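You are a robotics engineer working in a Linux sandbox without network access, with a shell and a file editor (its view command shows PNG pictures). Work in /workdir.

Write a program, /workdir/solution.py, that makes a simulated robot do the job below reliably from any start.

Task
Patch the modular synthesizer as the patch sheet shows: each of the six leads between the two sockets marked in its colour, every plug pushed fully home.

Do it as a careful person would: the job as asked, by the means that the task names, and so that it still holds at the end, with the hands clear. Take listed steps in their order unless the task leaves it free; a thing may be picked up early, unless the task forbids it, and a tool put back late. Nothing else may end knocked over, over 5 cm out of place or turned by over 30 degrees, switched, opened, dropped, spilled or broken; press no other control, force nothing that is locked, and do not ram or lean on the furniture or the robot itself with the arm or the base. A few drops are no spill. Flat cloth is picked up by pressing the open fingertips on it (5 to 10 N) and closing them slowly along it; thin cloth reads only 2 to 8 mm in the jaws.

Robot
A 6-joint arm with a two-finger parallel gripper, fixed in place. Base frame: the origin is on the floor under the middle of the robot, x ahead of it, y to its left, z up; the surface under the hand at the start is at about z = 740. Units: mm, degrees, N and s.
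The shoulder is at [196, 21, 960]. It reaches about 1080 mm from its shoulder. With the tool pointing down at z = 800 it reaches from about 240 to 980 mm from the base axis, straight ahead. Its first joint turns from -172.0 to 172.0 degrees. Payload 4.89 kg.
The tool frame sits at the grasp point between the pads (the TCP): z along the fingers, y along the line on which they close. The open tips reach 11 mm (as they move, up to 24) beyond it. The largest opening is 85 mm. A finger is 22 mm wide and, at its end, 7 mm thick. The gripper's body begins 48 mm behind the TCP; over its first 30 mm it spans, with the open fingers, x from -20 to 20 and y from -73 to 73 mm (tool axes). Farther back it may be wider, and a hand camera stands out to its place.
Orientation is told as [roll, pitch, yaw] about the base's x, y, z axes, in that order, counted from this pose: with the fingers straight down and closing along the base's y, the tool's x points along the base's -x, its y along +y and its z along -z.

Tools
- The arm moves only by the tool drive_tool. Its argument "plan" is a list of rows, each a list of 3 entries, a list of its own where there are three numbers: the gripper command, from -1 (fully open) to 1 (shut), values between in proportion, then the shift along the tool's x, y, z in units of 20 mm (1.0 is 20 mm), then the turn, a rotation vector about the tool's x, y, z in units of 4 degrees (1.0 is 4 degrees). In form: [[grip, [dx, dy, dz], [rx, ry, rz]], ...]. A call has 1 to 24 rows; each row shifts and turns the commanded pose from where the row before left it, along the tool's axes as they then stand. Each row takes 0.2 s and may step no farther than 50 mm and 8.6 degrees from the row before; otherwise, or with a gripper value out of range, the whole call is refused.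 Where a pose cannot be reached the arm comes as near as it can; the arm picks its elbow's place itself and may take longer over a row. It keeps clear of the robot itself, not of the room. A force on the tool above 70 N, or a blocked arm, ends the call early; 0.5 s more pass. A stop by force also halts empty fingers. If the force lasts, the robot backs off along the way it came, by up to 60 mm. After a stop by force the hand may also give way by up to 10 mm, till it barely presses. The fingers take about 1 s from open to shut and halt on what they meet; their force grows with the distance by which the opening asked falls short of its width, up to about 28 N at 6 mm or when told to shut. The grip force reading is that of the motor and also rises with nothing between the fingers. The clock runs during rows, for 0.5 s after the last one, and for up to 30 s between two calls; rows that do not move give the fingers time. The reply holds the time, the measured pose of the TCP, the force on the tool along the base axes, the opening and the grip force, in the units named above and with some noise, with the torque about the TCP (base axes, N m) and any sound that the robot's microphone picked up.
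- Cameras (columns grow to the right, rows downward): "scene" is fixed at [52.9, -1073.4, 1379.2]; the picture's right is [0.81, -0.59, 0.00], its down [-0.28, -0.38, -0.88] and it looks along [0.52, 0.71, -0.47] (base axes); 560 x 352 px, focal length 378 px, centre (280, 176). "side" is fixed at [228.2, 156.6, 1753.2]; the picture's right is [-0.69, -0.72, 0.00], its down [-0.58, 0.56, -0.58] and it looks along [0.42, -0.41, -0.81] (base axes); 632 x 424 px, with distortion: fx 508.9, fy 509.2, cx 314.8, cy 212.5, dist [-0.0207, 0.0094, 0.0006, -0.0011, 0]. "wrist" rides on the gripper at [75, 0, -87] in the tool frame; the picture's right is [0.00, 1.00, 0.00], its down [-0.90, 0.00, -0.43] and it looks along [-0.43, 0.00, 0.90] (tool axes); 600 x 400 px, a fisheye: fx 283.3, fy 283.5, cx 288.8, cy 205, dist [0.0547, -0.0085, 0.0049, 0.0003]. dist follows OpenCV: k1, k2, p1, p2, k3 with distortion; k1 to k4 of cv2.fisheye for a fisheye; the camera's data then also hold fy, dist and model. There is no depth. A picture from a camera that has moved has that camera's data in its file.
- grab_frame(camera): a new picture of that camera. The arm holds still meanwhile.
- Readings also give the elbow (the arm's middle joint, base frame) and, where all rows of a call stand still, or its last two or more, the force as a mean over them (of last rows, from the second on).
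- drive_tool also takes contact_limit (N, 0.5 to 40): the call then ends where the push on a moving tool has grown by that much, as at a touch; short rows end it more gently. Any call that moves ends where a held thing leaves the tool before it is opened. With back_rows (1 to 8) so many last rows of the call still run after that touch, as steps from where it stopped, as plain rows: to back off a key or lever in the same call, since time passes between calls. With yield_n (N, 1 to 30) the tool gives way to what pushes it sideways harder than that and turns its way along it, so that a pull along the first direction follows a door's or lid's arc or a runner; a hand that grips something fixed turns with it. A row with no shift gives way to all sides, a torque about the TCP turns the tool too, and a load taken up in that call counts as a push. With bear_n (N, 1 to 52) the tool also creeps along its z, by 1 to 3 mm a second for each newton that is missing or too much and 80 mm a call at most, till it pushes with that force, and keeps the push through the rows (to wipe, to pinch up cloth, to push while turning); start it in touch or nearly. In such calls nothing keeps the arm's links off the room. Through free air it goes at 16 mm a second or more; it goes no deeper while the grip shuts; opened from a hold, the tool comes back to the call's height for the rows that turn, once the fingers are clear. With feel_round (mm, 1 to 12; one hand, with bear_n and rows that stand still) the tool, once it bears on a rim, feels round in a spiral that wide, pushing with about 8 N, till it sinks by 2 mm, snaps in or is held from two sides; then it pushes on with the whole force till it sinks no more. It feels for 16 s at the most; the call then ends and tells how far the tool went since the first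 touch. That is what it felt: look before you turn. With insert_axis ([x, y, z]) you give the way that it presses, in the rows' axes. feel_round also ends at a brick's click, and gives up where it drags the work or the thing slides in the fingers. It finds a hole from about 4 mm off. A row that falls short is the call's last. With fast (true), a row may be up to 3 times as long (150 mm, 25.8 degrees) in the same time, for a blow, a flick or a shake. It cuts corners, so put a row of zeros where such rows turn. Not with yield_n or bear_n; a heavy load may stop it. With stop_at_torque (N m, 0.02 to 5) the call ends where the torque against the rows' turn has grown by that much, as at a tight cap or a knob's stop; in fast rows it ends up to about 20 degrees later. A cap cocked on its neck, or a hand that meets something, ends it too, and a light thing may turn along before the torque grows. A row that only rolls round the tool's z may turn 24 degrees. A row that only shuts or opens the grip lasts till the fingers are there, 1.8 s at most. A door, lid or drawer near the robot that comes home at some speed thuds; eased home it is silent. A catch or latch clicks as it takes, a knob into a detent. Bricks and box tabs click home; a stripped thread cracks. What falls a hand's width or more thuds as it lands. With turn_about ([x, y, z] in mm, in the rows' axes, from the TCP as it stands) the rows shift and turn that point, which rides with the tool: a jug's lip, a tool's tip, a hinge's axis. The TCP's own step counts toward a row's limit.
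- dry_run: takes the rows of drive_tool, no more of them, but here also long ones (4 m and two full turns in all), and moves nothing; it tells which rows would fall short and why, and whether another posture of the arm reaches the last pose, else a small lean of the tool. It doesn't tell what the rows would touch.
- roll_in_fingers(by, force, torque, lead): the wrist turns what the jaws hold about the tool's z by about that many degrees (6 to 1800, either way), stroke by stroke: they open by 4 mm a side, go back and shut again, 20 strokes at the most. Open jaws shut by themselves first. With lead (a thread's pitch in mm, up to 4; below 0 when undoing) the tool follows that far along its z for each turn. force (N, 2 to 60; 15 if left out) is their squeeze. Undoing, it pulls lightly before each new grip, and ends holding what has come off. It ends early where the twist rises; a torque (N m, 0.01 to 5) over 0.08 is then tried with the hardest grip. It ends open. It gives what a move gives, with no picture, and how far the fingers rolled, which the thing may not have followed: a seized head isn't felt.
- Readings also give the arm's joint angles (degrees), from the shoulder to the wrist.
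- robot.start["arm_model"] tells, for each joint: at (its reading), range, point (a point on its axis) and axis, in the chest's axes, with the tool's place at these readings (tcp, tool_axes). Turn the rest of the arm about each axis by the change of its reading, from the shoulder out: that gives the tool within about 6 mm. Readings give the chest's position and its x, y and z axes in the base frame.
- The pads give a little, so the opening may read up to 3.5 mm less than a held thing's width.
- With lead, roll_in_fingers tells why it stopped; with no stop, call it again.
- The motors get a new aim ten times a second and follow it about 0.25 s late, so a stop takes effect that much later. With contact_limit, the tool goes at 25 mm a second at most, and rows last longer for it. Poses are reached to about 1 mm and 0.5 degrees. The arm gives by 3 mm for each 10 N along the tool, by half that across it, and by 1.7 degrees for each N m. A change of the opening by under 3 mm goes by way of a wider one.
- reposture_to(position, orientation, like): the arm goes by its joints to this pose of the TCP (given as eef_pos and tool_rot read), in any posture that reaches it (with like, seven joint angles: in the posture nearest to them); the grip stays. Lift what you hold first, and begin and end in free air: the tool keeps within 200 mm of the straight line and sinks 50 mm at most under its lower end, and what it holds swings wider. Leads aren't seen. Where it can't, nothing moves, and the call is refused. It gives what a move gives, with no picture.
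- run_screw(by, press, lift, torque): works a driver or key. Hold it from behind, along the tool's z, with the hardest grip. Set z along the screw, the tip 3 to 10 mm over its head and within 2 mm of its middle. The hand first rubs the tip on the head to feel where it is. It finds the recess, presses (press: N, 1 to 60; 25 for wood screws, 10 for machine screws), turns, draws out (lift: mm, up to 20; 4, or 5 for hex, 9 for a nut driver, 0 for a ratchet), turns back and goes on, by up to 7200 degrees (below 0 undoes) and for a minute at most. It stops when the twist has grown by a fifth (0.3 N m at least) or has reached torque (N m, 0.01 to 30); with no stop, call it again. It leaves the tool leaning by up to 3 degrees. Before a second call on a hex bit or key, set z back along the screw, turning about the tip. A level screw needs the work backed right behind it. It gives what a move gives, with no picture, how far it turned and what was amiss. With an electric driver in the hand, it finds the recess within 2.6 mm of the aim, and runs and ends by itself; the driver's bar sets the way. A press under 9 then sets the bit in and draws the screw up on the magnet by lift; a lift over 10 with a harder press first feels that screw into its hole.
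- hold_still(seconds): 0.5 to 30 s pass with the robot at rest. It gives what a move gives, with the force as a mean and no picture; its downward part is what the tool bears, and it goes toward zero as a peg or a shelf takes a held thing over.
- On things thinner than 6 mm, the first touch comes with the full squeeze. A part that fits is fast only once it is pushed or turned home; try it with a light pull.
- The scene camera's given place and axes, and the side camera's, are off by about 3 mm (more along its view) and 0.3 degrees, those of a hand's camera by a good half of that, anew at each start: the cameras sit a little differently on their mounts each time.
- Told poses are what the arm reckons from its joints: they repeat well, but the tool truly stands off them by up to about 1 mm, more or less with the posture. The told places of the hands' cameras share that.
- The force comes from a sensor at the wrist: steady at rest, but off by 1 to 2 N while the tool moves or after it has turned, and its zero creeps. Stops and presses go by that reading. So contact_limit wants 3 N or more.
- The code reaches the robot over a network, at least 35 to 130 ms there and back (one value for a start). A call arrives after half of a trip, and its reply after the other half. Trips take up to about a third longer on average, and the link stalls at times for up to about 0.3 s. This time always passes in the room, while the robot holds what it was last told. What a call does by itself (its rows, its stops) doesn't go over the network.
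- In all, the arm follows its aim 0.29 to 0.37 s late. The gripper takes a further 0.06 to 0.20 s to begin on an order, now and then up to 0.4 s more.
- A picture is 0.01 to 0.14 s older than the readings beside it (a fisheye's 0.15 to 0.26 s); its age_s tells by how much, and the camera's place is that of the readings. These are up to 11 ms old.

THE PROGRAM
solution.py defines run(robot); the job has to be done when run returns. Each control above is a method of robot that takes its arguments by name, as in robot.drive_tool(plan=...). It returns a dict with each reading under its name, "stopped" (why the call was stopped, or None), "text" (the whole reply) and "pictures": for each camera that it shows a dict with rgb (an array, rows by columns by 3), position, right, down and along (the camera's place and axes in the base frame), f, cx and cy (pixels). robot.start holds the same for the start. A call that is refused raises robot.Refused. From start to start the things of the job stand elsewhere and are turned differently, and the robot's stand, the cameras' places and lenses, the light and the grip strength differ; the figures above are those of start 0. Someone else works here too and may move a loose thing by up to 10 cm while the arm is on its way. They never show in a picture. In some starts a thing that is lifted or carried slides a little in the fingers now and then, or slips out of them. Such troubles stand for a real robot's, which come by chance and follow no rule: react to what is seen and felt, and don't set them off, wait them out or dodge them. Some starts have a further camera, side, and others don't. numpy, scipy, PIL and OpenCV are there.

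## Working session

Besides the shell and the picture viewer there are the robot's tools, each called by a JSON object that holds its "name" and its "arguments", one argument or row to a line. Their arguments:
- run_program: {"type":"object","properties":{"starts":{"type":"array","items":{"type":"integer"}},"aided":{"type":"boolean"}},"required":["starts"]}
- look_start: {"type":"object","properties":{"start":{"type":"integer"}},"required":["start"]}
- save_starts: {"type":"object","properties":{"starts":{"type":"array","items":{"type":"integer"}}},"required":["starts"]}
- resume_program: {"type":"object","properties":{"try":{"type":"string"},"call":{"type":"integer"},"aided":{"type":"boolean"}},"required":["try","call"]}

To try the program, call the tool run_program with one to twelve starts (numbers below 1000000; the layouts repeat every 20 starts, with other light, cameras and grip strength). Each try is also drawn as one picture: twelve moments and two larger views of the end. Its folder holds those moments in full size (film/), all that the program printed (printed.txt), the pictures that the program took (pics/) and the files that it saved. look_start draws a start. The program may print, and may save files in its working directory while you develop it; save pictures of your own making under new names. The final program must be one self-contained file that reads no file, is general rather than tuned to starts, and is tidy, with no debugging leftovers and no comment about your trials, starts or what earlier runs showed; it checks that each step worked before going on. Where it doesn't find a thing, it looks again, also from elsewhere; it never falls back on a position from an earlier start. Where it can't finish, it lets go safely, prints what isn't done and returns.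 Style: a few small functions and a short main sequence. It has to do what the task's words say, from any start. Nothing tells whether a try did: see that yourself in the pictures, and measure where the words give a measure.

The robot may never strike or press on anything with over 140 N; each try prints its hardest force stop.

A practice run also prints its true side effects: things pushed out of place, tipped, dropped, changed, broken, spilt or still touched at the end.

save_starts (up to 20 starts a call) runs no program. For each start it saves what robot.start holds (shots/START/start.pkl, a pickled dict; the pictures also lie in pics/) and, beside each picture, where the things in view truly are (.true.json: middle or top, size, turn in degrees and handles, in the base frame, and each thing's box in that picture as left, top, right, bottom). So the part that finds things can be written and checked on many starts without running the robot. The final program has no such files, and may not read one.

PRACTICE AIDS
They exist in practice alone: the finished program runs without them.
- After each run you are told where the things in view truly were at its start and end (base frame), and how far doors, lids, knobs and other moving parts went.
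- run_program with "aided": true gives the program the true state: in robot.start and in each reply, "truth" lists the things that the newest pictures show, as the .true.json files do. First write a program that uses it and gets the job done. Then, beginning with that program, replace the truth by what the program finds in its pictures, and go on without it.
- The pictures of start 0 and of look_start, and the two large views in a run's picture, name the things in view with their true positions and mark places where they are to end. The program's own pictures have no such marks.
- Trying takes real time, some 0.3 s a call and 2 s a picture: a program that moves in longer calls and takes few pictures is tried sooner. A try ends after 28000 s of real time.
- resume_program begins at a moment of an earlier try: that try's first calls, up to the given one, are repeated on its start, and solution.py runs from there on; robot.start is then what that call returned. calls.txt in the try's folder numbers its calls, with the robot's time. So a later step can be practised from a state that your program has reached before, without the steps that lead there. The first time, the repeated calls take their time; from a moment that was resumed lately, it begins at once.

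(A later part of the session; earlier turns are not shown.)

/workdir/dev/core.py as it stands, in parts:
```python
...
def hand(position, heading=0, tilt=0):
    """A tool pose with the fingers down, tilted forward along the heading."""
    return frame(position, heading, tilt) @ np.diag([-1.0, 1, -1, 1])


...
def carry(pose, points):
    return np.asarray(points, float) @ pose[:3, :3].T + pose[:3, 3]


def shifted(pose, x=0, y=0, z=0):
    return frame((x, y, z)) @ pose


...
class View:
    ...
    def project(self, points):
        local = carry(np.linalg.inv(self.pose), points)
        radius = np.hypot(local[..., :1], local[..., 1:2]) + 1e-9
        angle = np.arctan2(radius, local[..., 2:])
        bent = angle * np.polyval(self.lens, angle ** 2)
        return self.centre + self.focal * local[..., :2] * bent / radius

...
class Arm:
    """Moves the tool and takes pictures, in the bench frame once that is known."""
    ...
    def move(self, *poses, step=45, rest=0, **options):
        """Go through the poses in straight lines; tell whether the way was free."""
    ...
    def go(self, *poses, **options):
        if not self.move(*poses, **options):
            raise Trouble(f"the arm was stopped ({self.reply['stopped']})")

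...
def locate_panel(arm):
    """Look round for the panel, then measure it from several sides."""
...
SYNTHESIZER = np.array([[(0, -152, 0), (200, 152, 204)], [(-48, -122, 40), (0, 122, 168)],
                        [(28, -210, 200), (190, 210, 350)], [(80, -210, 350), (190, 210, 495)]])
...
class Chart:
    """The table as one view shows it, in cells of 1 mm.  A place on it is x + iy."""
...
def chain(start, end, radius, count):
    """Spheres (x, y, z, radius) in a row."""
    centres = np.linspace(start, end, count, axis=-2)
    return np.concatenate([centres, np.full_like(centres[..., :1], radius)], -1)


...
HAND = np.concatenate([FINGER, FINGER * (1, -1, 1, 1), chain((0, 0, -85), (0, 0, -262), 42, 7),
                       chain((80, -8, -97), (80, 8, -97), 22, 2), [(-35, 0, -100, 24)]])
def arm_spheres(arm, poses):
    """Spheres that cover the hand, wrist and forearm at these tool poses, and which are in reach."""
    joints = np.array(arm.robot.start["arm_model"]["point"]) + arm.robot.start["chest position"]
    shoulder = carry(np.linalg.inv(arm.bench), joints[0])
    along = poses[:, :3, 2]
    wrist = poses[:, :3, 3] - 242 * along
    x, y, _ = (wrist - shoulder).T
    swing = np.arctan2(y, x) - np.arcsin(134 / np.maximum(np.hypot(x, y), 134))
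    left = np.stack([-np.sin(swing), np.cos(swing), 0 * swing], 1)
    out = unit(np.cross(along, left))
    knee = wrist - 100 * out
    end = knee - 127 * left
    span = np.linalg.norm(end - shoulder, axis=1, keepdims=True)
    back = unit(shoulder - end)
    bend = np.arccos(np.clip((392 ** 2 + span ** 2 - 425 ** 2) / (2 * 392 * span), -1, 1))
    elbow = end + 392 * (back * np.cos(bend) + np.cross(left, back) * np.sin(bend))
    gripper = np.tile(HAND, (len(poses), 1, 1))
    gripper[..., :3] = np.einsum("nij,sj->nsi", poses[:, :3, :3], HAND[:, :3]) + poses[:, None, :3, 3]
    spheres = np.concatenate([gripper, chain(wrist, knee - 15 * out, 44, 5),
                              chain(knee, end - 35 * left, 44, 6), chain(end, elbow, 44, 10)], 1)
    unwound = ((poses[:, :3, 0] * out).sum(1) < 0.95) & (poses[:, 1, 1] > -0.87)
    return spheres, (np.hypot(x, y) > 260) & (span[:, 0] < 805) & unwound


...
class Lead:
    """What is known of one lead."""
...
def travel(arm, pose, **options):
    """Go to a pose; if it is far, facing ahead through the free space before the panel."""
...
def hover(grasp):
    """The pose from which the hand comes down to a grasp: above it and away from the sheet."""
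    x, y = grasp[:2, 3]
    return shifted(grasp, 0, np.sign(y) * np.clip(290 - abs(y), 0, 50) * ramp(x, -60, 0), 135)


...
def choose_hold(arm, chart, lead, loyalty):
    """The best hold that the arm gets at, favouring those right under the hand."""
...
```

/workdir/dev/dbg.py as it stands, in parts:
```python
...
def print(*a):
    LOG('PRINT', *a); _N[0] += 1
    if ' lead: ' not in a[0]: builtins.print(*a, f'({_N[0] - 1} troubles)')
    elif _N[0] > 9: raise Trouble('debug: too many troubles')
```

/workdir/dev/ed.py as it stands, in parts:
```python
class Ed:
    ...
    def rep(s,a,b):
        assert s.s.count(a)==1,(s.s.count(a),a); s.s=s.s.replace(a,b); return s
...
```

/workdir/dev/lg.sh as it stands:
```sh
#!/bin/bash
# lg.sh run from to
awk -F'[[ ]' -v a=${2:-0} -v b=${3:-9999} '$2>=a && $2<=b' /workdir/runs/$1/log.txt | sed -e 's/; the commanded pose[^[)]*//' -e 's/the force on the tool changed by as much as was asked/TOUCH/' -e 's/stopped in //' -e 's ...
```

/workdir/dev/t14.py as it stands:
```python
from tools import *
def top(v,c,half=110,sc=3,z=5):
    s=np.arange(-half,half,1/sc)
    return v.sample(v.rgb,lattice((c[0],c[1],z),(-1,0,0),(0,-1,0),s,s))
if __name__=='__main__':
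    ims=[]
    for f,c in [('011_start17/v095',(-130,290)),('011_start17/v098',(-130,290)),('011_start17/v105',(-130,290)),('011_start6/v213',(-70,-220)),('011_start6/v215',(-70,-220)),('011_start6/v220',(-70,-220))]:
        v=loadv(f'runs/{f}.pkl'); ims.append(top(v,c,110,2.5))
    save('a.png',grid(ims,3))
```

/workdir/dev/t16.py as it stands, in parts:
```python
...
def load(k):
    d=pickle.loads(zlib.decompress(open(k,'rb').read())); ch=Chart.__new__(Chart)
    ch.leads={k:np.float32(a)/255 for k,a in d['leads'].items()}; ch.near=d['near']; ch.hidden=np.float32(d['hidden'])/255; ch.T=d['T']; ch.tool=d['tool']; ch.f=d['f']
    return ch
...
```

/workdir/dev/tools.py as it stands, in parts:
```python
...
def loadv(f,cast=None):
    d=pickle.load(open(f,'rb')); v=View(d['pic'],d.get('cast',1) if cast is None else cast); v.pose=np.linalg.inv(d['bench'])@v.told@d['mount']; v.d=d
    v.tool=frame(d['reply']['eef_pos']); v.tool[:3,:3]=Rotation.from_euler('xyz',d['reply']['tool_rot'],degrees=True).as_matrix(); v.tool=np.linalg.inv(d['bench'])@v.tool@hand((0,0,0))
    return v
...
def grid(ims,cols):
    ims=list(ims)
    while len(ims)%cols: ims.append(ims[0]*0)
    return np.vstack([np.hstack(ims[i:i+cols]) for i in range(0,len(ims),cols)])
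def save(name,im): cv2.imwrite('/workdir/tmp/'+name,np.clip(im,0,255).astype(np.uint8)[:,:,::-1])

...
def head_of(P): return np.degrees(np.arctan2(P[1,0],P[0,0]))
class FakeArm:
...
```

```bash
cd /workdir; ls runs | tail -8; for s in 8 1 13; do echo == $s; dev/lg.sh 013_start$s | grep -v -e '\] aim' -e ' push ' ; done
```

```text
012_start10
012_start11
012_start17
012_start6
012_start8
013_start1
013_start13
013_start8
== 8
[14] shift [0. 0. 0.] 1.0
[21] took 3.2 0.9 2.1
[22] landing -110
[31] shift [0.2 0.4 0. ] 0.96
[38] took 12.7 0.5 2.8
[39] landing 110
[46] held blue tip [-0.0,1.5,-0.8] pitch -0.4 contrast 0.39 open 12.7 [1.0,-1.9,0.1]
[54] shift [0.1 0.1 0. ] 0.95
[61] took 12.7 0.8 3.1
[65] held blue tip [-0.0,1.9,-0.8] pitch -0.2 contrast 0.41 open 12.7 [0.4,-1.4,0.4]
[73] shift [0.4 0.1 0. ] 0.94
[80] took 12.7 1.1 2.3
[81] landing -110
[89] shift [ 0.1  0.3 -0.1] 0.94
[96] took 12.7 0.5 3.7
[97] landing 110
[103] held orange tip [-0.0,1.5,-0.8] pitch 0.6 contrast 0.49 open 12.7 
[111] shift [0.2 0.1 0. ] 0.93
[126]     ['heard: pop'] None [0.1,0.5,-0.5] [-30.0,-1.0,70.0]
[127] landing -140
[134] held orange tip [-0.0,1.3,-2.1] pitch -0.4 contrast 0.48 open 12.7 
[142] shift [ 0.2 -0.   0. ] 0.91
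[151] took 12.7 0.6 5.0
[155] held orange tip [-0.0,1.2,-0.8] pitch -0.2 contrast 0.48 open 12.7 
[163] shift [0.4 0.  0. ] 0.91
[170] took 12.7 0.7 2.4
[171] landing 110
[177] held yellow tip [-0.0,1.6,-0.2] pitch 0.3 contrast 0.45 open 12.7 [0.7,-1.8,0.3]
[185] shift [0.3 0.  0.1] 0.87
[192] took 12.7 0.6 3.4
[196] held yellow tip [-0.0,2.0,-0.5] pitch 0.6 contrast 0.45 open 12.7 [-0.6,-1.4,0.6]
[204] shift [0.2 0.2 0.1] 0.85
[211] took 12.7 0.5 3.1
[212] landing -110
[219] held white tip [-0.0,1.5,-0.4] pitch 0.3 contrast 0.36 open 12.7 [0.1,-1.1,0.9]
[227] shift [0.2 0.1 0.1] 0.82
[234] took 12.7 0.7 3.0
[238] held white tip [-0.0,1.4,-0.7] pitch 0.1 contrast 0.35 open 12.7 [-0.7,-1.3,0.7]
[246] shift [ 0.4  0.4 -0. ] 0.79
[253] took 12.7 0.7 3.2
[254] landing -110
[260] held green tip [-0.0,1.4,-0.4] pitch -0.0 contrast 0.42 open 12.7 [0.5,-1.7,0.4]
[268] shift [0.2 0.2 0. ] 0.77
[275] took 12.7 0.6 2.7
[279] held green tip [-0.0,1.2,-0.9] pitch 0.0 contrast 0.40 open 12.7 [0.0,-1.4,0.5]
[287] shift [ 0.2 -0.1  0.1] 0.74
[294] took 12.7 0.7 3.0
[295] landing 110
[302] held red tip [-0.0,1.6,1.0] pitch 1.3 contrast 0.43 open 12.7 [0.4,-1.6,0.4]
[310] shift [ 0.1 -0.   0. ] 0.73
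[316]     [] row 5: TOUCH[0.3,-0.1,1.1] [-199.0,221.0,47.0]
[317] took 0.0 13.2 -0.4
[317] PRINT red lead: the fingers missed the lead
[321] shift [ 0.6  0.2 -0. ] 0.73
[341]     ['heard: pop'] None [-0.2,-0.3,-0.3] [-31.0,111.0,141.0]
[342] landing 70
[348] held red tip [-0.0,1.5,0.2] pitch -0.9 contrast 0.41 open 12.7 [1.7,-2.2,0.1]
[356] shift [0.4 0.2 0. ] 0.72
[363] took 12.7 0.8 3.3
[367] held red tip [-0.0,2.1,-0.4] pitch 0.7 contrast 0.43 open 12.7 [-0.3,-1.8,1.1]
[375] shift [ 0.2 -0.   0.1] 0.71
[377] unseen {5,6}
[379] unseen set()
[381] unseen set()
[381] PRINT All six leads are patched.
[382] END [-6.9,-6.9,-6.9,-6.9,-6.9,-6.9,-6.9,-6.9,-6.9,-6.9] cpu 143
== 1
[14] shift [0. 0. 0.] 1.0
[21] took 3.6 0.4 2.8
[22] landing 110
[30] shift [-0.2 -0.  -0.1] 0.96
[37] took 12.9 0.6 3.8
[38] landing -120
[45] held blue tip [-0.0,-0.6,0.5] pitch 0.1 contrast 0.39 open 12.9 [1.5,0.7,0.1]
[53] shift [-0.3  0.1 -0.1] 0.95
[60] took 12.9 0.2 3.2
[64] held blue tip [-0.0,-0.6,0.1] pitch 0.3 contrast 0.38 open 12.9 [0.1,0.6,0.7]
[72] shift [-0.  0.  0.] 0.94
[79] took 12.9 -0.1 2.7
[80] landing -120
[86] held orange tip [-0.0,-0.3,0.1] pitch 0.4 contrast 0.48 open 12.9 
[94] shift [-0.2  0.1 -0. ] 0.91
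[101] took 12.9 0.5 3.2
[105] held orange tip [-0.0,-0.3,0.8] pitch 1.2 contrast 0.49 open 12.9 
[113] shift [-0.  -0.1 -0. ] 0.9
[120] took 12.9 0.3 2.7
[121] landing 110
[127] held yellow tip [-0.0,-0.1,-0.4] pitch -0.1 contrast 0.47 open 12.9 [0.7,0.6,0.8]
[135] shift [-0.2  0.1 -0. ] 0.87
[142] took 12.9 0.6 3.4
[146] held yellow tip [-0.0,0.0,-0.1] pitch -0.3 contrast 0.46 open 12.9 [1.5,1.2,0.7]
[154] shift [-0.2  0.2 -0.1] 0.84
[160]     [] row 6: the arm was blocked (forearm on something outside)[0.0,0.2,-0.5] [110.0,269.0,46.0]
[161] took 0.0 30.5 -0.7
[161] PRINT white lead: the fingers missed the lead
[165] shift [ 0.2  0.8 -0.3] 0.86
[172] took 3.6 0.2 3.1
[173] landing -120
[182] shift [ 0.2  0.6 -0.3] 0.86
[189] took 12.9 0.6 3.4
[190] landing 110
[196] held white tip [-0.1,-0.3,2.3] pitch 2.8 contrast 0.34 open 12.9 [0.3,0.4,1.4]
[204] shift [ 0.1  0.7 -0.3] 0.82
[213] took 12.9 0.8 7.0
[217] held white tip [-0.0,-0.3,-0.2] pitch -0.1 contrast 0.35 open 12.9 [0.4,1.0,1.1]
[225] shift [ 0.1  0.7 -0.3] 0.79
[232] took 12.9 0.1 3.5
[233] landing -110
[239] held green tip [-0.0,-0.3,0.2] pitch -0.0 contrast 0.42 open 12.9 [1.6,0.3,1.3]
[247] shift [ 0.1  0.4 -0.3] 0.77
[254] took 12.9 0.3 3.3
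[258] held green tip [-0.0,-0.5,0.2] pitch 0.2 contrast 0.39 open 12.9 [0.4,-0.0,1.0]
[266] shift [ 0.3  0.6 -0.3] 0.75
[273] took 3.3 0.0 2.4
[274] landing 110
[283] shift [ 0.4  0.4 -0.3] 0.75
[290] took 12.9 0.5 6.5
[291] landing 70
[297] held red tip [-0.0,-0.5,1.4] pitch 1.4 contrast 0.42 open 12.9 [1.1,0.6,1.1]
[305] shift [ 0.1  0.6 -0.3] 0.73
[312] took 12.9 0.7 4.1
[316] held red tip [-0.0,-0.0,-0.2] pitch -1.9 contrast 0.36 open 12.9 [4.3,1.3,-0.1]
[324] shift [ 0.5  0.8 -0.3] 0.71
[326] unseen {5,6}
[328] unseen set()
[330] unseen set()
[330] PRINT All six leads are patched.
[331] END [-5.4,-6.3,-5.4,-7.1,-6.2,-6.3,-6.2,-7.1,-7.1,-7.0] cpu 133
== 13
[14] shift [0. 0. 0.] 1.0
[21] took 3.6 0.1 1.3
[22] landing -110
[31] shift [-0.2 -0.   0.1] 0.96
[38] took 12.7 -0.1 0.1
[39] landing 110
[46] held blue tip [-0.0,-0.4,1.0] pitch 1.4 contrast 0.41 open 12.7 [-0.4,-0.4,-0.0]
[54] shift [ 0.3 -0.1 -0. ] 0.95
[61] took 12.7 0.2 0.2
[65] held blue tip [-0.0,-0.3,0.1] pitch -0.1 contrast 0.40 open 12.7 [1.0,-0.3,-0.7]
[73] shift [0.1 0.  0.1] 0.93
[82] took 12.7 0.2 3.4
[83] landing -110
[89] held orange tip [-0.1,-0.1,4.5] pitch 3.9 contrast 0.45 open 12.7 
[97] shift [ 0.2 -0.   0. ] 0.92
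[104] took 12.7 -0.1 3.4
[108] held orange tip [-0.0,-0.4,0.4] pitch 0.1 contrast 0.47 open 12.7 [56.7,-83.9,-83.7]
[116] shift [ 0.4 -0.  -0. ] 0.9
[127] took 12.7 0.1 2.8
[128] landing 110
[134] held yellow tip [-0.0,-0.3,-0.4] pitch -0.3 contrast 0.48 open 12.7 [-0.5,-0.4,0.3]
[142] shift [ 0.2 -0.2  0. ] 0.86
[149] took 12.7 -0.1 4.0
[153] held yellow tip [-0.0,0.4,-0.7] pitch -0.7 contrast 0.46 open 12.7 [-0.2,0.2,0.2]
[161] shift [ 0.5 -0.1 -0. ] 0.85
[167]     [] row 6: the arm was blocked (forearm on something outside)[2.7,1.7,-5.1] [104.0,284.0,49.0]
[168] took 0.0 26.9 -0.8
[168] PRINT white lead: the fingers missed the lead
[172] shift [ 0.2 -0.2  0. ] 0.85
[179] took 3.6 0.2 -0.6
[180] landing -110
[189] shift [0.2 0.  0. ] 0.84
[196] took 12.7 0.1 -0.7
[197] landing 110
[203] held white tip [-0.0,-0.2,0.2] pitch -0.3 contrast 0.35 open 12.7 [0.8,-0.6,-0.5]
[211] shift [-0.1 -0.1  0. ] 0.81
[218] took 12.7 0.1 -0.7
[222] held white tip [-0.0,0.2,0.0] pitch -0.3 contrast 0.36 open 12.7 [0.4,0.0,-0.8]
[230] shift [ 0.1 -0.1 -0.1] 0.79
[237] took 12.7 0.2 0.8
[238] landing -110
[244] held green tip [-0.0,-0.3,-0.3] pitch -0.3 contrast 0.43 open 12.7 [-0.0,-0.8,-0.3]
[252] shift [ 0.1  0.1 -0. ] 0.77
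[259] took 12.7 -0.1 3.1
[263] held green tip [-0.0,-0.5,0.2] pitch -0.1 contrast 0.39 open 12.7 [0.2,-0.8,-0.2]
[271] shift [ 0.2 -0.  -0.1] 0.76
[278] took 12.7 0.2 0.1
[279] landing 110
[286] held red tip [-0.0,-0.1,0.3] pitch 1.2 contrast 0.45 open 12.7 [-0.1,-0.4,0.1]
[294] shift [ 0.3 -0.2 -0.1] 0.73
[301] took 12.7 0.2 0.3
[305] held red tip [-0.0,0.4,-0.2] pitch -0.5 contrast 0.41 open 12.7 [1.8,-0.2,-0.4]
[313] shift [ 0.2 -0.1 -0.1] 0.71
[315] unseen {5,6}
[317] unseen set()
[319] unseen set()
[319] PRINT All six leads are patched.
[320] END [-7.1,-7.1,-7.8,-7.1,-7.8,-7.1,-7.1,-7.1,-7.1,-7.1] cpu 125
```

```bash
cd /workdir; ls runs/013_start1 | grep -v '^v' ; ls runs/013_start1/film; dev/lg.sh 013_start1 154 172; dev/lg.sh 013_start13 160 180; sed -n 155,165p runs/013_start1/calls.txt | cut -c1-300; cat dev/tools.py; cat dev/tv.py
```

```text
calls.txt
film
film.png
log.txt
pics
printed.txt
solution.py
00_0s.png
01_26s.png
02_62s.png
03_119s.png
04_166s.png
05_225s.png
06_309s.png
07_397s.png
08_489s.png
09_683s.png
10_876s.png
11_1046s.png
[154] shift [-0.2  0.2 -0.1] 0.84
[156] aim white from (-120,270,319)  -> (111,267,-24) CABLE c27
[158] aim white from (112,289,161) (238,270,28)0.99 (258,234,24)0.97 -> (109,269,-20) CABLE c25
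[160]     [] row 6: the arm was blocked (forearm on something outside)[0.0,0.2,-0.5] [110.0,269.0,46.0]
[161] took 0.0 30.5 -0.7
[161] PRINT white lead: the fingers missed the lead
[165] shift [ 0.2  0.8 -0.3] 0.86
[167] aim white from (-121,270,320)  -> (77,268,8) CABLE c28
[169] aim white from (78,290,161) (240,272,28)0.96 (258,236,28)0.95 -> (91,270,8) CABLE c26
[172] took 3.6 0.2 3.1
[161] shift [ 0.5 -0.1 -0. ] 0.85
[163] aim white from (-120,271,321)  -> (107,284,8) CABLE c27
[165] aim white from (107,290,161) (190,258,12)0.97 (186,298,12)0.94 -> (103,284,8) CABLE c23
[167]     [] row 6: the arm was blocked (forearm on something outside)[2.7,1.7,-5.1] [104.0,284.0,49.0]
[168] took 0.0 26.9 -0.8
[168] PRINT white lead: the fingers missed the lead
[172] shift [ 0.2 -0.2  0. ] 0.85
[174] aim white from (-121,271,321)  -> (79,280,4) CABLE c27
[176] aim white from (79,289,161) (192,258,12)0.98 (188,298,12)0.93 -> (69,280,8) CABLE c24
[179] took 3.6 0.2 -0.6
[180] landing -110
155 484.0 s drive_tool
156 484.1 s grab_frame
157 489.1 s drive_tool
158 489.2 s grab_frame
159 492.9 s drive_tool
160 495.7 s drive_tool
161 497.0 s drive_tool
162 498.3 s drive_tool
163 500.2 s drive_tool
164 504.5 s drive_tool
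165 504.6 s grab_frame
import sys,pickle,glob,time
sys.path.insert(0,'/workdir/dev')
from core import *
def loadv(f,cast=None):
    d=pickle.load(open(f,'rb')); v=View(d['pic'],d.get('cast',1) if cast is None else cast); v.pose=np.linalg.inv(d['bench'])@v.told@d['mount']; v.d=d
    v.tool=frame(d['reply']['eef_pos']); v.tool[:3,:3]=Rotation.from_euler('xyz',d['reply']['tool_rot'],degrees=True).as_matrix(); v.tool=np.linalg.inv(d['bench'])@v.tool@hand((0,0,0))
    return v
def truth(v):
    B=v.d['bench']; yaw=np.degrees(np.arctan2(B[1,0],B[0,0]))
    return [(t['name'].split()[0],carry(np.linalg.inv(B),t['centre']),t.get('yaw',0)+90-yaw,t.get('tilt')) for t in v.d['truth'] or [] if t['name'].endswith('plug')]
def surv(s): return sorted(glob.glob(f'/workdir/runs/00[567]_start{s}/v*.pkl'))
def grid(ims,cols):
    ims=list(ims)
    while len(ims)%cols: ims.append(ims[0]*0)
    return np.vstack([np.hstack(ims[i:i+cols]) for i in range(0,len(ims),cols)])
def save(name,im): cv2.imwrite('/workdir/tmp/'+name,np.clip(im,0,255).astype(np.uint8)[:,:,::-1])

def cast_s(s):
    v=loadv(surv(s)[-8]); g=np.median(v.sample(v.rgb,lattice((-160,-150,0),(5,0,0),(0,5,0),range(25),range(60))),(0,1)); return g/g.mean()
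PAL=dict(red=(255,0,0),orange=(255,128,0),yellow=(255,255,0),green=(0,255,0),blue=(0,80,255),white=(255,255,255))
def show(t): return sum(t[c][...,None]*np.float32(PAL[c]) for c in t)
def head_of(P): return np.degrees(np.arctan2(P[1,0],P[0,0]))
class FakeArm:
    def __init__(s,layout,v):
        s.robot=s; s.start=pickle.load(open(f'/workdir/shots/{layout%20}/start.pkl','rb')); s.bench=v.d['bench']; s.goal=s.pose=v.tool
# tv.py cols px  run:call:x:y:half | run:call (raw)
from t14 import *
cols,px=int(sys.argv[1]),int(sys.argv[2]); ims=[]
for a in sys.argv[3:]:
    p=a.split(':'); v=loadv(f'/workdir/runs/{p[0].replace("_","_start")}/v{int(p[1]):03d}.pkl')
    if len(p)>2: x,y,h=map(float,p[2:]); im=cv2.resize(top(v,(x,y),h,px/2/h),(px,px))
    else: im=cv2.resize(v.rgb[:330,125:455],(px,px),interpolation=cv2.INTER_CUBIC)
    im=np.uint8(im.clip(0,255)); cv2.putText(im,a,(4,14),0,.45,(0,255,255),1); ims.append(im)
save('a.png',grid(ims,cols))
```

```bash
cd /workdir; cat dev/t14.py | head -30; cat > dev/t27.py <<'E'
from tools import *
for s,c in ((1,158),(1,169),(13,165),(13,176)):
    v=loadv(f'/workdir/runs/013_start{s}/v{c:03d}.pkl'); arm=FakeArm(s,v)
    chart=Chart(v,v.tool); lead=Lead('white',{4,8})
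    h=choose_hold(arm,chart,lead,3)
    g=h.grasp; print(s,c,'grasp',g[:3,3].round(),'tilt',np.degrees(np.arccos(-g[2,2])).round(),head_of(g@hand((0,0,0))))
    for name,P in (('now',v.tool),('g+30',shifted(g,z=30)),('g',g)):
        sp,r=arm_spheres(arm,np.array([P])); sp=sp[0]
        gaps=np.array([np.linalg.norm(sp[:,:3]-sp[:,:3].clip(lo,hi),axis=-1)-sp[:,3] for lo,hi in SYNTHESIZER])
        b,i=np.unravel_index(gaps.argmin(),gaps.shape)
        print('  ',name,'gap',gaps.min().round(),'box',b,'sph',i-len(HAND),sp[i].round(),'| forearm gap',gaps[:,-10:].min().round(),'end',sp[-10,:3].round(),'elbow',sp[-1,:3].round())
    print('   true elbow',carry(np.linalg.inv(v.d['bench']),v.d['reply']['elbow']).round(), v.d['reply']['joint angles'])
print(arm.start['arm_model'])
print([t for t in v.d['truth'] if 'plug' not in t['name']])
E
python3 dev/t27.py
```

```text
from tools import *
def top(v,c,half=110,sc=3,z=5):
    s=np.arange(-half,half,1/sc)
    return v.sample(v.rgb,lattice((c[0],c[1],z),(-1,0,0),(0,-1,0),s,s))
if __name__=='__main__':
    ims=[]
    for f,c in [('011_start17/v095',(-130,290)),('011_start17/v098',(-130,290)),('011_start17/v105',(-130,290)),('011_start6/v213',(-70,-220)),('011_start6/v215',(-70,-220)),('011_start6/v220',(-70,-220))]:
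        v=loadv(f'runs/{f}.pkl'); ims.append(top(v,c,110,2.5))
    save('a.png',grid(ims,3))
1 158 grasp [109. 269.  26.] tilt 15.0 -20.0
   now gap 21.0 box 2 sph -27 [ 79. 239. 215.   8.] | forearm gap 26.0 end [-38. 184. 371.] elbow [-408.  166.  502.]
   g+30 gap 29.0 box 2 sph 10 [-45. 128. 265.  44.] | forearm gap 29.0 end [-45. 163. 265.] elbow [-381.  156.  468.]
   g gap 11.0 box 0 sph 10 [-45. 128. 235.  44.] | forearm gap 12.0 end [-45. 163. 235.] elbow [-371.  157.  454.]
   true elbow [-408.  169.  502.] [5.3, 48.7, 0.0, 60.7, 123.1, 96.7, 25.4]
1 169 grasp [ 91. 270.  26.] tilt 15.0 7.999999999999988
   now gap 11.0 box 2 sph -15 [ 67. 229. 212.   8.] | forearm gap 67.0 end [-82. 154. 369.] elbow [-438.  152.  533.]
   g+30 gap 7.0 box 2 sph 0 [ 29. 261. 290.  44.] | forearm gap 49.0 end [-71. 137. 264.] elbow [-394.  143.  486.]
   g gap 7.0 box 2 sph 0 [ 29. 261. 260.  44.] | forearm gap 28.0 end [-71. 137. 234.] elbow [-383.  143.  472.]
   true elbow [-438.  156.  533.] [2.7, 42.8, 0.0, 71.9, 129.5, 87.9, -8.0]
13 165 grasp [103. 284.  26.] tilt 15.0 7.999999999999988
   now gap 11.0 box 2 sph -15 [ 97. 229. 211.   8.] | forearm gap 28.0 end [-42. 147. 368.] elbow [-405.  116.  513.]
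   g+30 gap 21.0 box 2 sph 1 [ 13. 273. 282.  44.] | forearm gap 31.0 end [-47. 142. 264.] elbow [-374.  116.  478.]
   g gap 10.0 box 0 sph 10 [-44. 107. 234.  44.] | forearm gap 11.0 end [-47. 142. 234.] elbow [-364.  117.  463.]
   true elbow [-405.  120.  513.] [-41.4, 46.4, 0.0, 65.3, 126.7, 88.9, -3.6]
13 176 grasp [101. 284.  26.] tilt 15.0 7.999999999999988
   now gap 11.0 box 2 sph -15 [ 64. 229. 212.   8.] | forearm gap 56.0 end [-70. 151. 368.] elbow [-424.  118.  532.]
   g+30 gap 21.0 box 2 sph 0 [ 39. 275. 290.  44.] | forearm gap 33.0 end [-49. 142. 264.] elbow [-375.  116.  479.]
   g gap 11.0 box 0 sph 10 [-46. 107. 234.  44.] | forearm gap 13.0 end [-49. 142. 234.] elbow [-365.  117.  465.]
   true elbow [-425.  121.  532.] [-40.9, 42.7, 0.0, 72.1, 129.9, 90.5, 1.0]
{'at': [-70.99, -1.9, 0.0, 91.46, 89.58, 90.0, -70.98], 'range': [[-170.0, 170.0], [-95.0, 112.0], [0.0, 0.0], [2.0, 164.0], [-66.0, 273.0], [-170.0, 170.0], [-175.0, 175.0]], 'point': [[60.0, 0.0, 0.0], [190.5, 44.9, 0.0], [190.5, 44.9, 0.0], [62.0, 15.6, 424.8], [189.7, -355.0, 427.8], [309.8, -313.7, 427.8], [342.4, -408.2, 327.8]], 'axis': [[0.0, 0.0, 1.0], [0.9455, 0.3257, 0.0], [0.0, 0.0, 0.0], [0.9455, 0.3257, 0.0], [-0.9455, -0.3257, 0.0], [-0.3257, 0.9455, -0.0002], [0.0001, -0.0002, -1.0]], 'slides': [False, False, False, False, False, False, False], 'tcp': [342.4, -408.3, 185.7], 'tool_axes': [[-1.0, 0.0003, -0.0001], [0.0003, 1.0, -0.0002], [0.0001, -0.0002, -1.0]]}
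[{'name': 'red patch lead', 'centre': [290.0, -748.0, 743.0], 'corners': [[229.0, -698.0, 742.0], [333.0, -828.0, 746.0], [363.0, -802.0, 746.0], [254.0, -680.0, 742.0]], 'top_z': 746.0}, {'name': 'blue patch lead', 'centre': [446.0, -477.0, 778.0], 'corners': [[418.0, -432.0, 746.0], [406.0, -449.0, 743.0], [422.0, -580.0, 787.0], [542.0, -463.0, 824.0]], 'top_z': 824.0}, {'name': 'yellow patch lead', 'centre': [430.0, -471.0, 786.0], 'corners': [[402.0, -420.0, 744.0], [381.0, -442.0, 750.0], [462.0, -541.0, 824.0], [502.0, -502.0, 825.0]], 'top_z': 825.0}, {'name': 'green patch lead', 'centre': [326.0, -693.0, 743.0], 'corners': [[285.0, -631.0, 742.0], [265.0, -653.0, 742.0], [374.0, -770.0, 746.0], [402.0, -742.0, 746.0]], 'top_z': 746.0}, {'name': 'white patch lead', 'centre': [725.0, -445.0, 743.0], 'corners': [[677.0, -390.0, 742.0], [659.0, -418.0, 742.0], [784.0, -512.0, 746.0], [811.0, -480.0, 746.0]], 'top_z': 746.0}, {'name': 'orange patch lead', 'centre': [369.0, -536.0, 777.0], 'corners': [[336.0, -492.0, 743.0], [316.0, -509.0, 748.0], [382.0, -619.0, 824.0], [462.0, -541.0, 787.0]], 'top_z': 824.0}, {'name': 'modular synthesizer', 'centre': [558.0, -639.0, 842.0], 'size': [300.0, 214.0, 204.0], 'yaw': -136.0, 'tilt': 0, 'foot_top_z': [740.0, 944.0]}, {'name': 'patch sheet', 'centre': [569.0, -650.0, 1087.0], 'size': [420.0, 155.0, 287.0], 'yaw': -136.0, 'tilt': 0, 'foot_top_z': [944.0, 1231.0]}]
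```

View /workdir/runs/013_start1/film/08_489s.png

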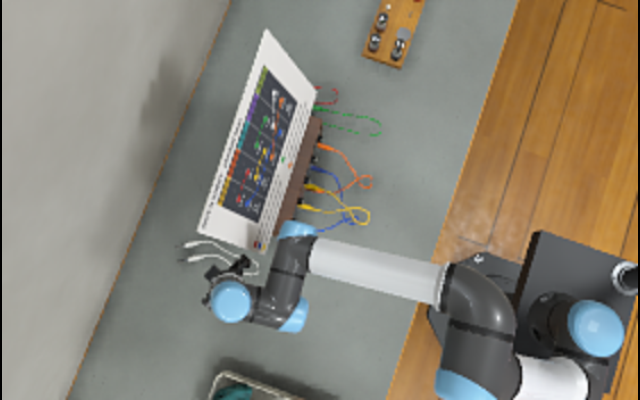

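```bash
cd /workdir; cat > dev/t28.py <<'E'
from tools import *
for s in (1,13,8):
    v=loadv(f'/workdir/runs/013_start{s}/v014.pkl')
    for t in v.d['truth']:
        if t['name'] in('modular synthesizer','patch sheet'): print(s,t['name'],carry(np.linalg.inv(v.d['bench']),t['centre']).round(1),t['size'])
ims=[]
for c in (156,158,14):
    v=loadv(f'/workdir/runs/013_start1/v{c:03d}.pkl'); im=cv2.resize(np.uint8(v.rgb.clip(0,255)),None,fx=2,fy=2,interpolation=cv2.INTER_CUBIC)
    for p in product((0,200),(-152,152),(0,204)):
        q=v.project(np.array(p,float))*2+.5; cv2.circle(im,tuple(int(a) for a in q),4,(255,0,255),1)
    ims.append(im)
save('a.png',grid(ims[:1],1))
E
python3 dev/t28.py; cat dev/t13.py
```

```text
13 patch sheet [1.096e+02 3.000e-01 3.468e+02] [420.0, 155.0, 287.0]
from tools import *
import core
from multiprocessing import Pool
p={'red':{0,1},'green':{2,3},'yellow':{6,7},'white':{8,4},'blue':{5,13},'orange':{12,9}}
def one(s):
    f=surv(s); c=cast_s(s); t0=time.time(); out=[]
    for k,cols in ((-4,'blue white yellow'),(-1,'green red orange')):
        v=loadv(f[k],c); ch=Chart(v,v.tool); arm=FakeArm(s,v)
        for col in cols.split():
            L=Lead(col,p[col]); h=choose_hold(arm,ch,L,0)
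            if h is None: out.append(col[0]+' NONE'); continue
            a=hover(h.grasp); x,y,_=aloof(a)[:3,3]; b=hand((x,y,300),0,20); d=hand((-130,np.clip(y,-250,250),500),0,20)
            cl=clearance(arm,ch,[*np.linspace(a,b,8),*np.linspace(b,d,3)]); choose_landing(arm,L,ch)
            out.append(col[0]+f" {'CAB' if h.plug is None else '' if h.for_plugging else 'TURN'}({h.grasp[0,3]:.0f},{h.grasp[1,3]:.0f})c{h.cost:.0f}"+(f' CL{cl:.0f}' if cl<6 else ''))
    return f'{s} '+' '.join(out)+f' {time.time()-t0:.0f}s'
if __name__=='__main__':
    with Pool(2) as q: print('\n'.join(q.map(one,eval(sys.argv[1]))))
```

View /workdir/tmp/a.png

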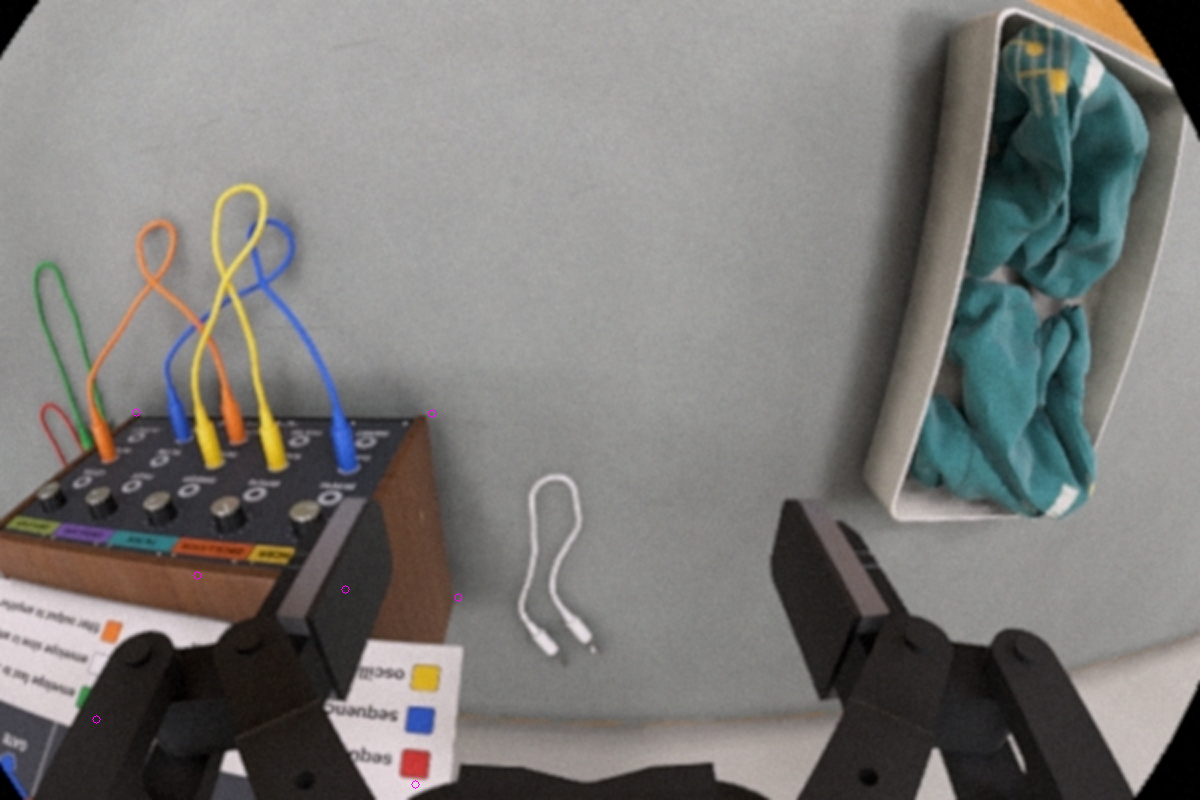

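```bash
cd /workdir; cp dev/core.py dev/core_v3.py; cat dev/core.py > solution.py; cat >> solution.py <<'E'

def run(robot):
    arm = Arm(robot); locate_panel(arm)
    def test(g, top, n):
        arm.width = 20
        travel(arm, hover(g), rest=2)
        arm.go(shifted(g, z=top), rest=2)
        for z in top - 2.0*np.arange(n):
            ok = arm.move(shifted(g, z=z), step=1)
            sp = arm_spheres(arm, np.array([arm.pose]))[0][0]; lo, hi = SYNTHESIZER[0]
            d = np.linalg.norm(sp[:,:3]-sp[:,:3].clip(lo,hi),axis=-1)
            err = (arm.pose-arm.goal)[:3,3]
            print(z, err.round(1).tolist(), 'axis dist forearm', d[-10:].min().round(1), 'w1', d[-16:-10].min().round(1), 'w2', d[-21:-16].min().round(1), arm.reply['stopped'])
            if not ok or np.linalg.norm(err) > 2: break
        arm.go(shifted(g, z=top), hover(g))
    test(hand((109,269,26), -20, 15), 36, 18)
E
```

```text
(no output)
```

{"name": "run_program", "arguments": {
  "starts": [1],
  "aided": true
}}

```text
start 1: the program ran to its end; ended at 31 s after 22 calls; force stops 0; side effects: none; picture: runs/014_start1/film.png
truly, at the start (base frame, mm): red patch lead middle [878.0, -373.0, 743.0]; red plug middle [990.0, -315.0, 746.0], turned -71.0 degrees; red plug middle [1003.0, -352.0, 746.0], turned -71.0 degrees; blue patch lead middle [798.0, 98.0, 743.0]; blue plug middle [924.0, 117.0, 746.0], turned -91.0 degrees; yellow patch lead middle [656.0, 245.0, 743.0]; yellow plug middle [779.0, 274.0, 746.0], turned -86.0 degrees; yellow plug middle [782.0, 234.0, 746.0], turned -86.0 degrees; green patch lead middle [729.0, -336.0, 743.0]; green plug middle [850.0, -300.0, 746.0], turned -82.0 degrees; green plug middle [855.0, -340.0, 746.0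], turned -82.0 degrees; white patch lead middle [917.0, 137.0, 743.0]; white plug middle [1022.0, 175.0, 746.0], turned -58.0 degrees; white plug middle [1043.0, 142.0, 746.0], turned -58.0 degrees; orange patch lead middle [763.0, -456.0, 743.0]; orange plug middle [889.0, -460.0, 746.0], turned -101.0 degrees
truly, at the end (base frame, mm): red patch lead middle [878.0, -373.0, 743.0]; red plug middle [990.0, -315.0, 746.0], turned -71.0 degrees; red plug middle [1003.0, -352.0, 746.0], turned -71.0 degrees; blue patch lead middle [798.0, 98.0, 743.0]; blue plug middle [924.0, 117.0, 746.0], turned -91.0 degrees; blue plug middle [923.0, 77.0, 746.0], turned -90.0 degrees; yellow patch lead middle [656.0, 245.0, 743.0]; yellow plug middle [779.0, 274.0, 746.0], turned -86.0 degrees; yellow plug middle [782.0, 234.0, 746.0], turned -86.0 degrees; green patch lead middle [729.0, -336.0, 743.0]; green plug middle [850.0, -300.0, 746.0], turned -82.0 degrees; green plug middle [855.0, -340.0, 746.0], turned -82.0 degrees; white patch lead middle [917.0, 137.0, 743.0]; white plug middle [1022.0, 175.0, 746.0], turned -58.0 degrees; white plug middle [1043.0, 142.0, 746.0], turned -58.0 degrees; orange patch lead middle [763.0, -456.0, 743.0]
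36.0 [-0.3, 0.1, -0.1] axis dist forearm 82.2 w1 81.1 w2 159.4 None
34.0 [-0.1, 0.0, 0.7] axis dist forearm 81.1 w1 80.0 w2 158.8 None
32.0 [-0.1, 0.1, 0.8] axis dist forearm 79.6 w1 78.5 w2 158.0 None
30.0 [-0.3, 0.2, 0.6] axis dist forearm 77.9 w1 76.8 w2 157.0 None
28.0 [-0.4, 0.0, 0.7] axis dist forearm 76.5 w1 75.4 w2 156.0 None
26.0 [-1.3, -0.1, 0.9] axis dist forearm 75.7 w1 74.5 w2 155.1 None
24.0 [-1.3, 0.2, 1.1] axis dist forearm 74.3 w1 73.1 w2 154.6 None
22.0 [-1.3, -0.1, 1.2] axis dist forearm 72.9 w1 71.7 w2 153.5 None
20.0 [-1.4, 0.1, 1.5] axis dist forearm 71.7 w1 70.5 w2 153.0 None
```

```bash
cd /workdir; cat dev/ed.py; cat > dev/t29.py <<'E'
from tools import *
for r in sys.argv[1:]:
    last={}
    for f in sorted(glob.glob(f'/workdir/runs/{r.replace("_","_start")}/v*.pkl')):
        d=pickle.load(open(f,'rb'))
        for t in d['truth'] or []:
            if t['name'] in ('patch sheet','modular synthesizer'):
                k=(t['centre'],t['yaw'])
                if last.get(t['name'])!=k: print(r,f[-7:-4],t['name'],k)
                last[t['name']]=k
E
python3 dev/t29.py 013_1 013_13 013_8; python3 dev/t13.py 'range(20)' > tmp/t13_old.txt; cd dev; python3 - <<'E'
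from ed import *
e=Ed()
e.rep("""chain(knee, end - 35 * left, 44, 6), chain(end, elbow, 44, 10)], 1)""","""chain(knee, end - 35 * left, 50, 6), chain(end, elbow, 76, 10)], 1)""")
e.save()
E
cd ..; python3 dev/t13.py 'range(20)' > tmp/t13_new.txt; diff tmp/t13_old.txt tmp/t13_new.txt | sed 's/ [0-9]*s$//' | grep '^[<>]' | sort -k2,2n -s | uniq -u -f1
```

```text
class Ed:
    def __init__(s,f='/workdir/dev/core.py'): s.f=f; s.s=open(f).read()
    def rep(s,a,b):
        assert s.s.count(a)==1,(s.s.count(a),a); s.s=s.s.replace(a,b); return s
    def between(s,a,b,new):
        i=s.s.index(a); j=s.s.index(b,i) if b else len(s.s); s.s=s.s[:i]+new+s.s[j:]; return s
    def save(s): open(s.f,'w').write(s.s)
013_13 010 modular synthesizer ([558.0, -639.0, 842.0], -136.0)
013_13 010 patch sheet ([569.0, -650.0, 1087.0], -136.0)
< 1 b CAB(13,230)c25 w CAB(76,266)c27 y (-14,344)c4 g (28,-233)c13 r CAB(100,-236)c24 o (59,-348)c4
> 1 b CAB(13,230)c25 w CAB(70,265)c28 y (-14,344)c4 g (28,-233)c13 r CAB(100,-236)c24 o (59,-348)c4
< 2 b (41,217)c6 w CAB(40,286)c26 y (126,393)c5 g CAB(84,-269)c27 r (6,-306)c3 o (101,-397)c9
> 2 b (41,217)c6 w CAB(-8,276)c27 y (126,393)c5 g CAB(84,-269)c27 r (6,-306)c3 o (101,-397)c9
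< 3 b (-10,226)c2 w CAB(115,325)c22 y (-90,282)c3 g (69,-225)c8 r (151,-257)c3 o (52,-373)c4
> 3 b (-10,226)c2 w CAB(101,333)c23 y (-90,282)c3 g (69,-225)c8 r (151,-257)c3 o (52,-373)c4
< 4 b CAB(72,278)c26 w (59,219)c18 y CAB(64,328)c27 g (-10,-225)c4 r TURN(155,-226)c28 o (101,-370)c4
> 4 b CAB(87,275)c27 w (59,219)c18 y CAB(61,328)c28 g (-10,-225)c4 r TURN(155,-226)c28 o (101,-370)c4
< 6 b (-100,64)c2 w (114,283)c4 y (127,423)c7 g (51,-238)c2 r (-41,-255)c13 o (0,-353)c4
> 6 b (-100,64)c2 w CAB(103,333)c22 y (127,423)c7 g (51,-238)c2 r (-41,-255)c13 o (0,-353)c4
< 7 b (45,221)c11 w (111,301)c3 y (134,355)c4 g (24,-241)c7 r (145,-232)c2 o (142,-371)c14
> 7 b (45,221)c11 w (111,301)c3 y (134,355)c4 g (24,-241)c7 r (145,-232)c2 o CAB(88,-389)c32
< 9 b (51,221)c10 w CAB(88,262)c26 y (27,372)c5 g (44,-222)c4 r (68,-254)c3 o (109,-404)c4
> 9 b (51,221)c10 w CAB(68,262)c26 y (27,372)c5 g (44,-222)c4 r (68,-254)c3 o (109,-404)c4
< 10 b (42,220)c4 w (-11,253)c3 y CAB(72,304)c28 g (80,-262)c3 r CAB(2,-190)c32 o CAB(76,-346)c29
> 10 b (42,220)c4 w (-11,253)c3 y CAB(69,304)c28 g (80,-262)c3 r CAB(2,-190)c32 o CAB(76,-346)c29
< 12 b (0,217)c2 w CAB(93,279)c23 y (-59,395)c5 g (-103,-123)c1 r (30,-259)c3 o (82,-363)c5
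> 12 b (0,217)c2 w CAB(102,274)c23 y (-59,395)c5 g (-103,-123)c1 r (30,-259)c3 o (82,-363)c5
< 13 b CAB(-11,204)c24 w CAB(91,282)c27 y (-14,362)c5 g (77,-227)c8 r (90,-295)c3 o CAB(103,-371)c30
> 13 b CAB(-11,204)c24 w CAB(24,268)c27 y (-14,362)c5 g (77,-227)c8 r (90,-295)c3 o CAB(103,-371)c30
< 16 b (20,220)c18 w (140,248)c7 y (146,363)c9 g (12,-223)c5 r (142,-253)c6 o (-58,-350)c4
> 16 b (20,220)c18 w (134,286)c16 y (145,365)c15 g (12,-223)c5 r (142,-253)c6 o (-58,-350)c4
< 18 b CAB(6,216)c24 w CAB(52,358)c26 y (69,383)c17 g (141,-256)c3 r (-48,-199)c2 o (45,-371)c4
> 18 b CAB(6,216)c24 w CAB(89,339)c27 y (69,383)c17 g (141,-256)c3 r (-48,-199)c2 o (45,-371)c4
```

```bash
cd /workdir; dev/lg.sh 013_start8 103 128;  dev/lg.sh 013_start8 310 342; python3 dev/tv.py 3 400 013_8:113:-150:200:170 013_8:312:-150:200:170 013_8:314:-190:240:70 013_8:323:-150:200:170 013_8:325 013_8:314
```

```text
[103] held orange tip [-0.0,1.5,-0.8] pitch 0.6 contrast 0.49 open 12.7 
[106]   push [1.4,-0.1,-0.0] [-9.0,0.0,0.0] : snap
[111] shift [0.2 0.1 0. ] 0.93
[113] aim orange from (-121,271,319)  -> None
[115] aim orange from (-160,0,320) (-324,188,164)0.73 -> None
[117] aim orange from (-121,-270,320)  -> None
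[119] aim orange from (-20,330,281)  -> None
[121] aim orange from (-20,-330,281)  -> None
[126]     ['heard: pop'] None [0.1,0.5,-0.5] [-30.0,-1.0,70.0]
[127] landing -140
[310] shift [ 0.1 -0.   0. ] 0.73
[312] aim red from (-121,270,319) (-206,234,120)0.99 (-162,60,-160)0.78 -> (-199,222,120) c2
[314] aim red from (-199,222,162) (-208,236,120)1.00 -> (-201,224,120) c2
[316]     [] row 5: TOUCH[0.3,-0.1,1.1] [-199.0,221.0,47.0]
[317] took 0.0 13.2 -0.4
[317] PRINT red lead: the fingers missed the lead
[321] shift [ 0.6  0.2 -0. ] 0.73
[323] aim red from (-120,270,320) (-180,222,124)0.99 -> (-172,211,124) c2
[325] aim red from (-172,211,160)  -> None
[327] aim red from (-161,-0,321) (-180,224,120)0.98 -> (-173,212,120) c2
[329] aim red from (-174,212,159)  -> None
[332] aim red from (-119,-270,321)  -> None
[334] aim red from (-20,330,279) (-148,52,168)0.83 -> None
[336] aim red from (-22,-330,282)  -> None
[341]     ['heard: pop'] None [-0.2,-0.3,-0.3] [-31.0,111.0,141.0]
[342] landing 70
```

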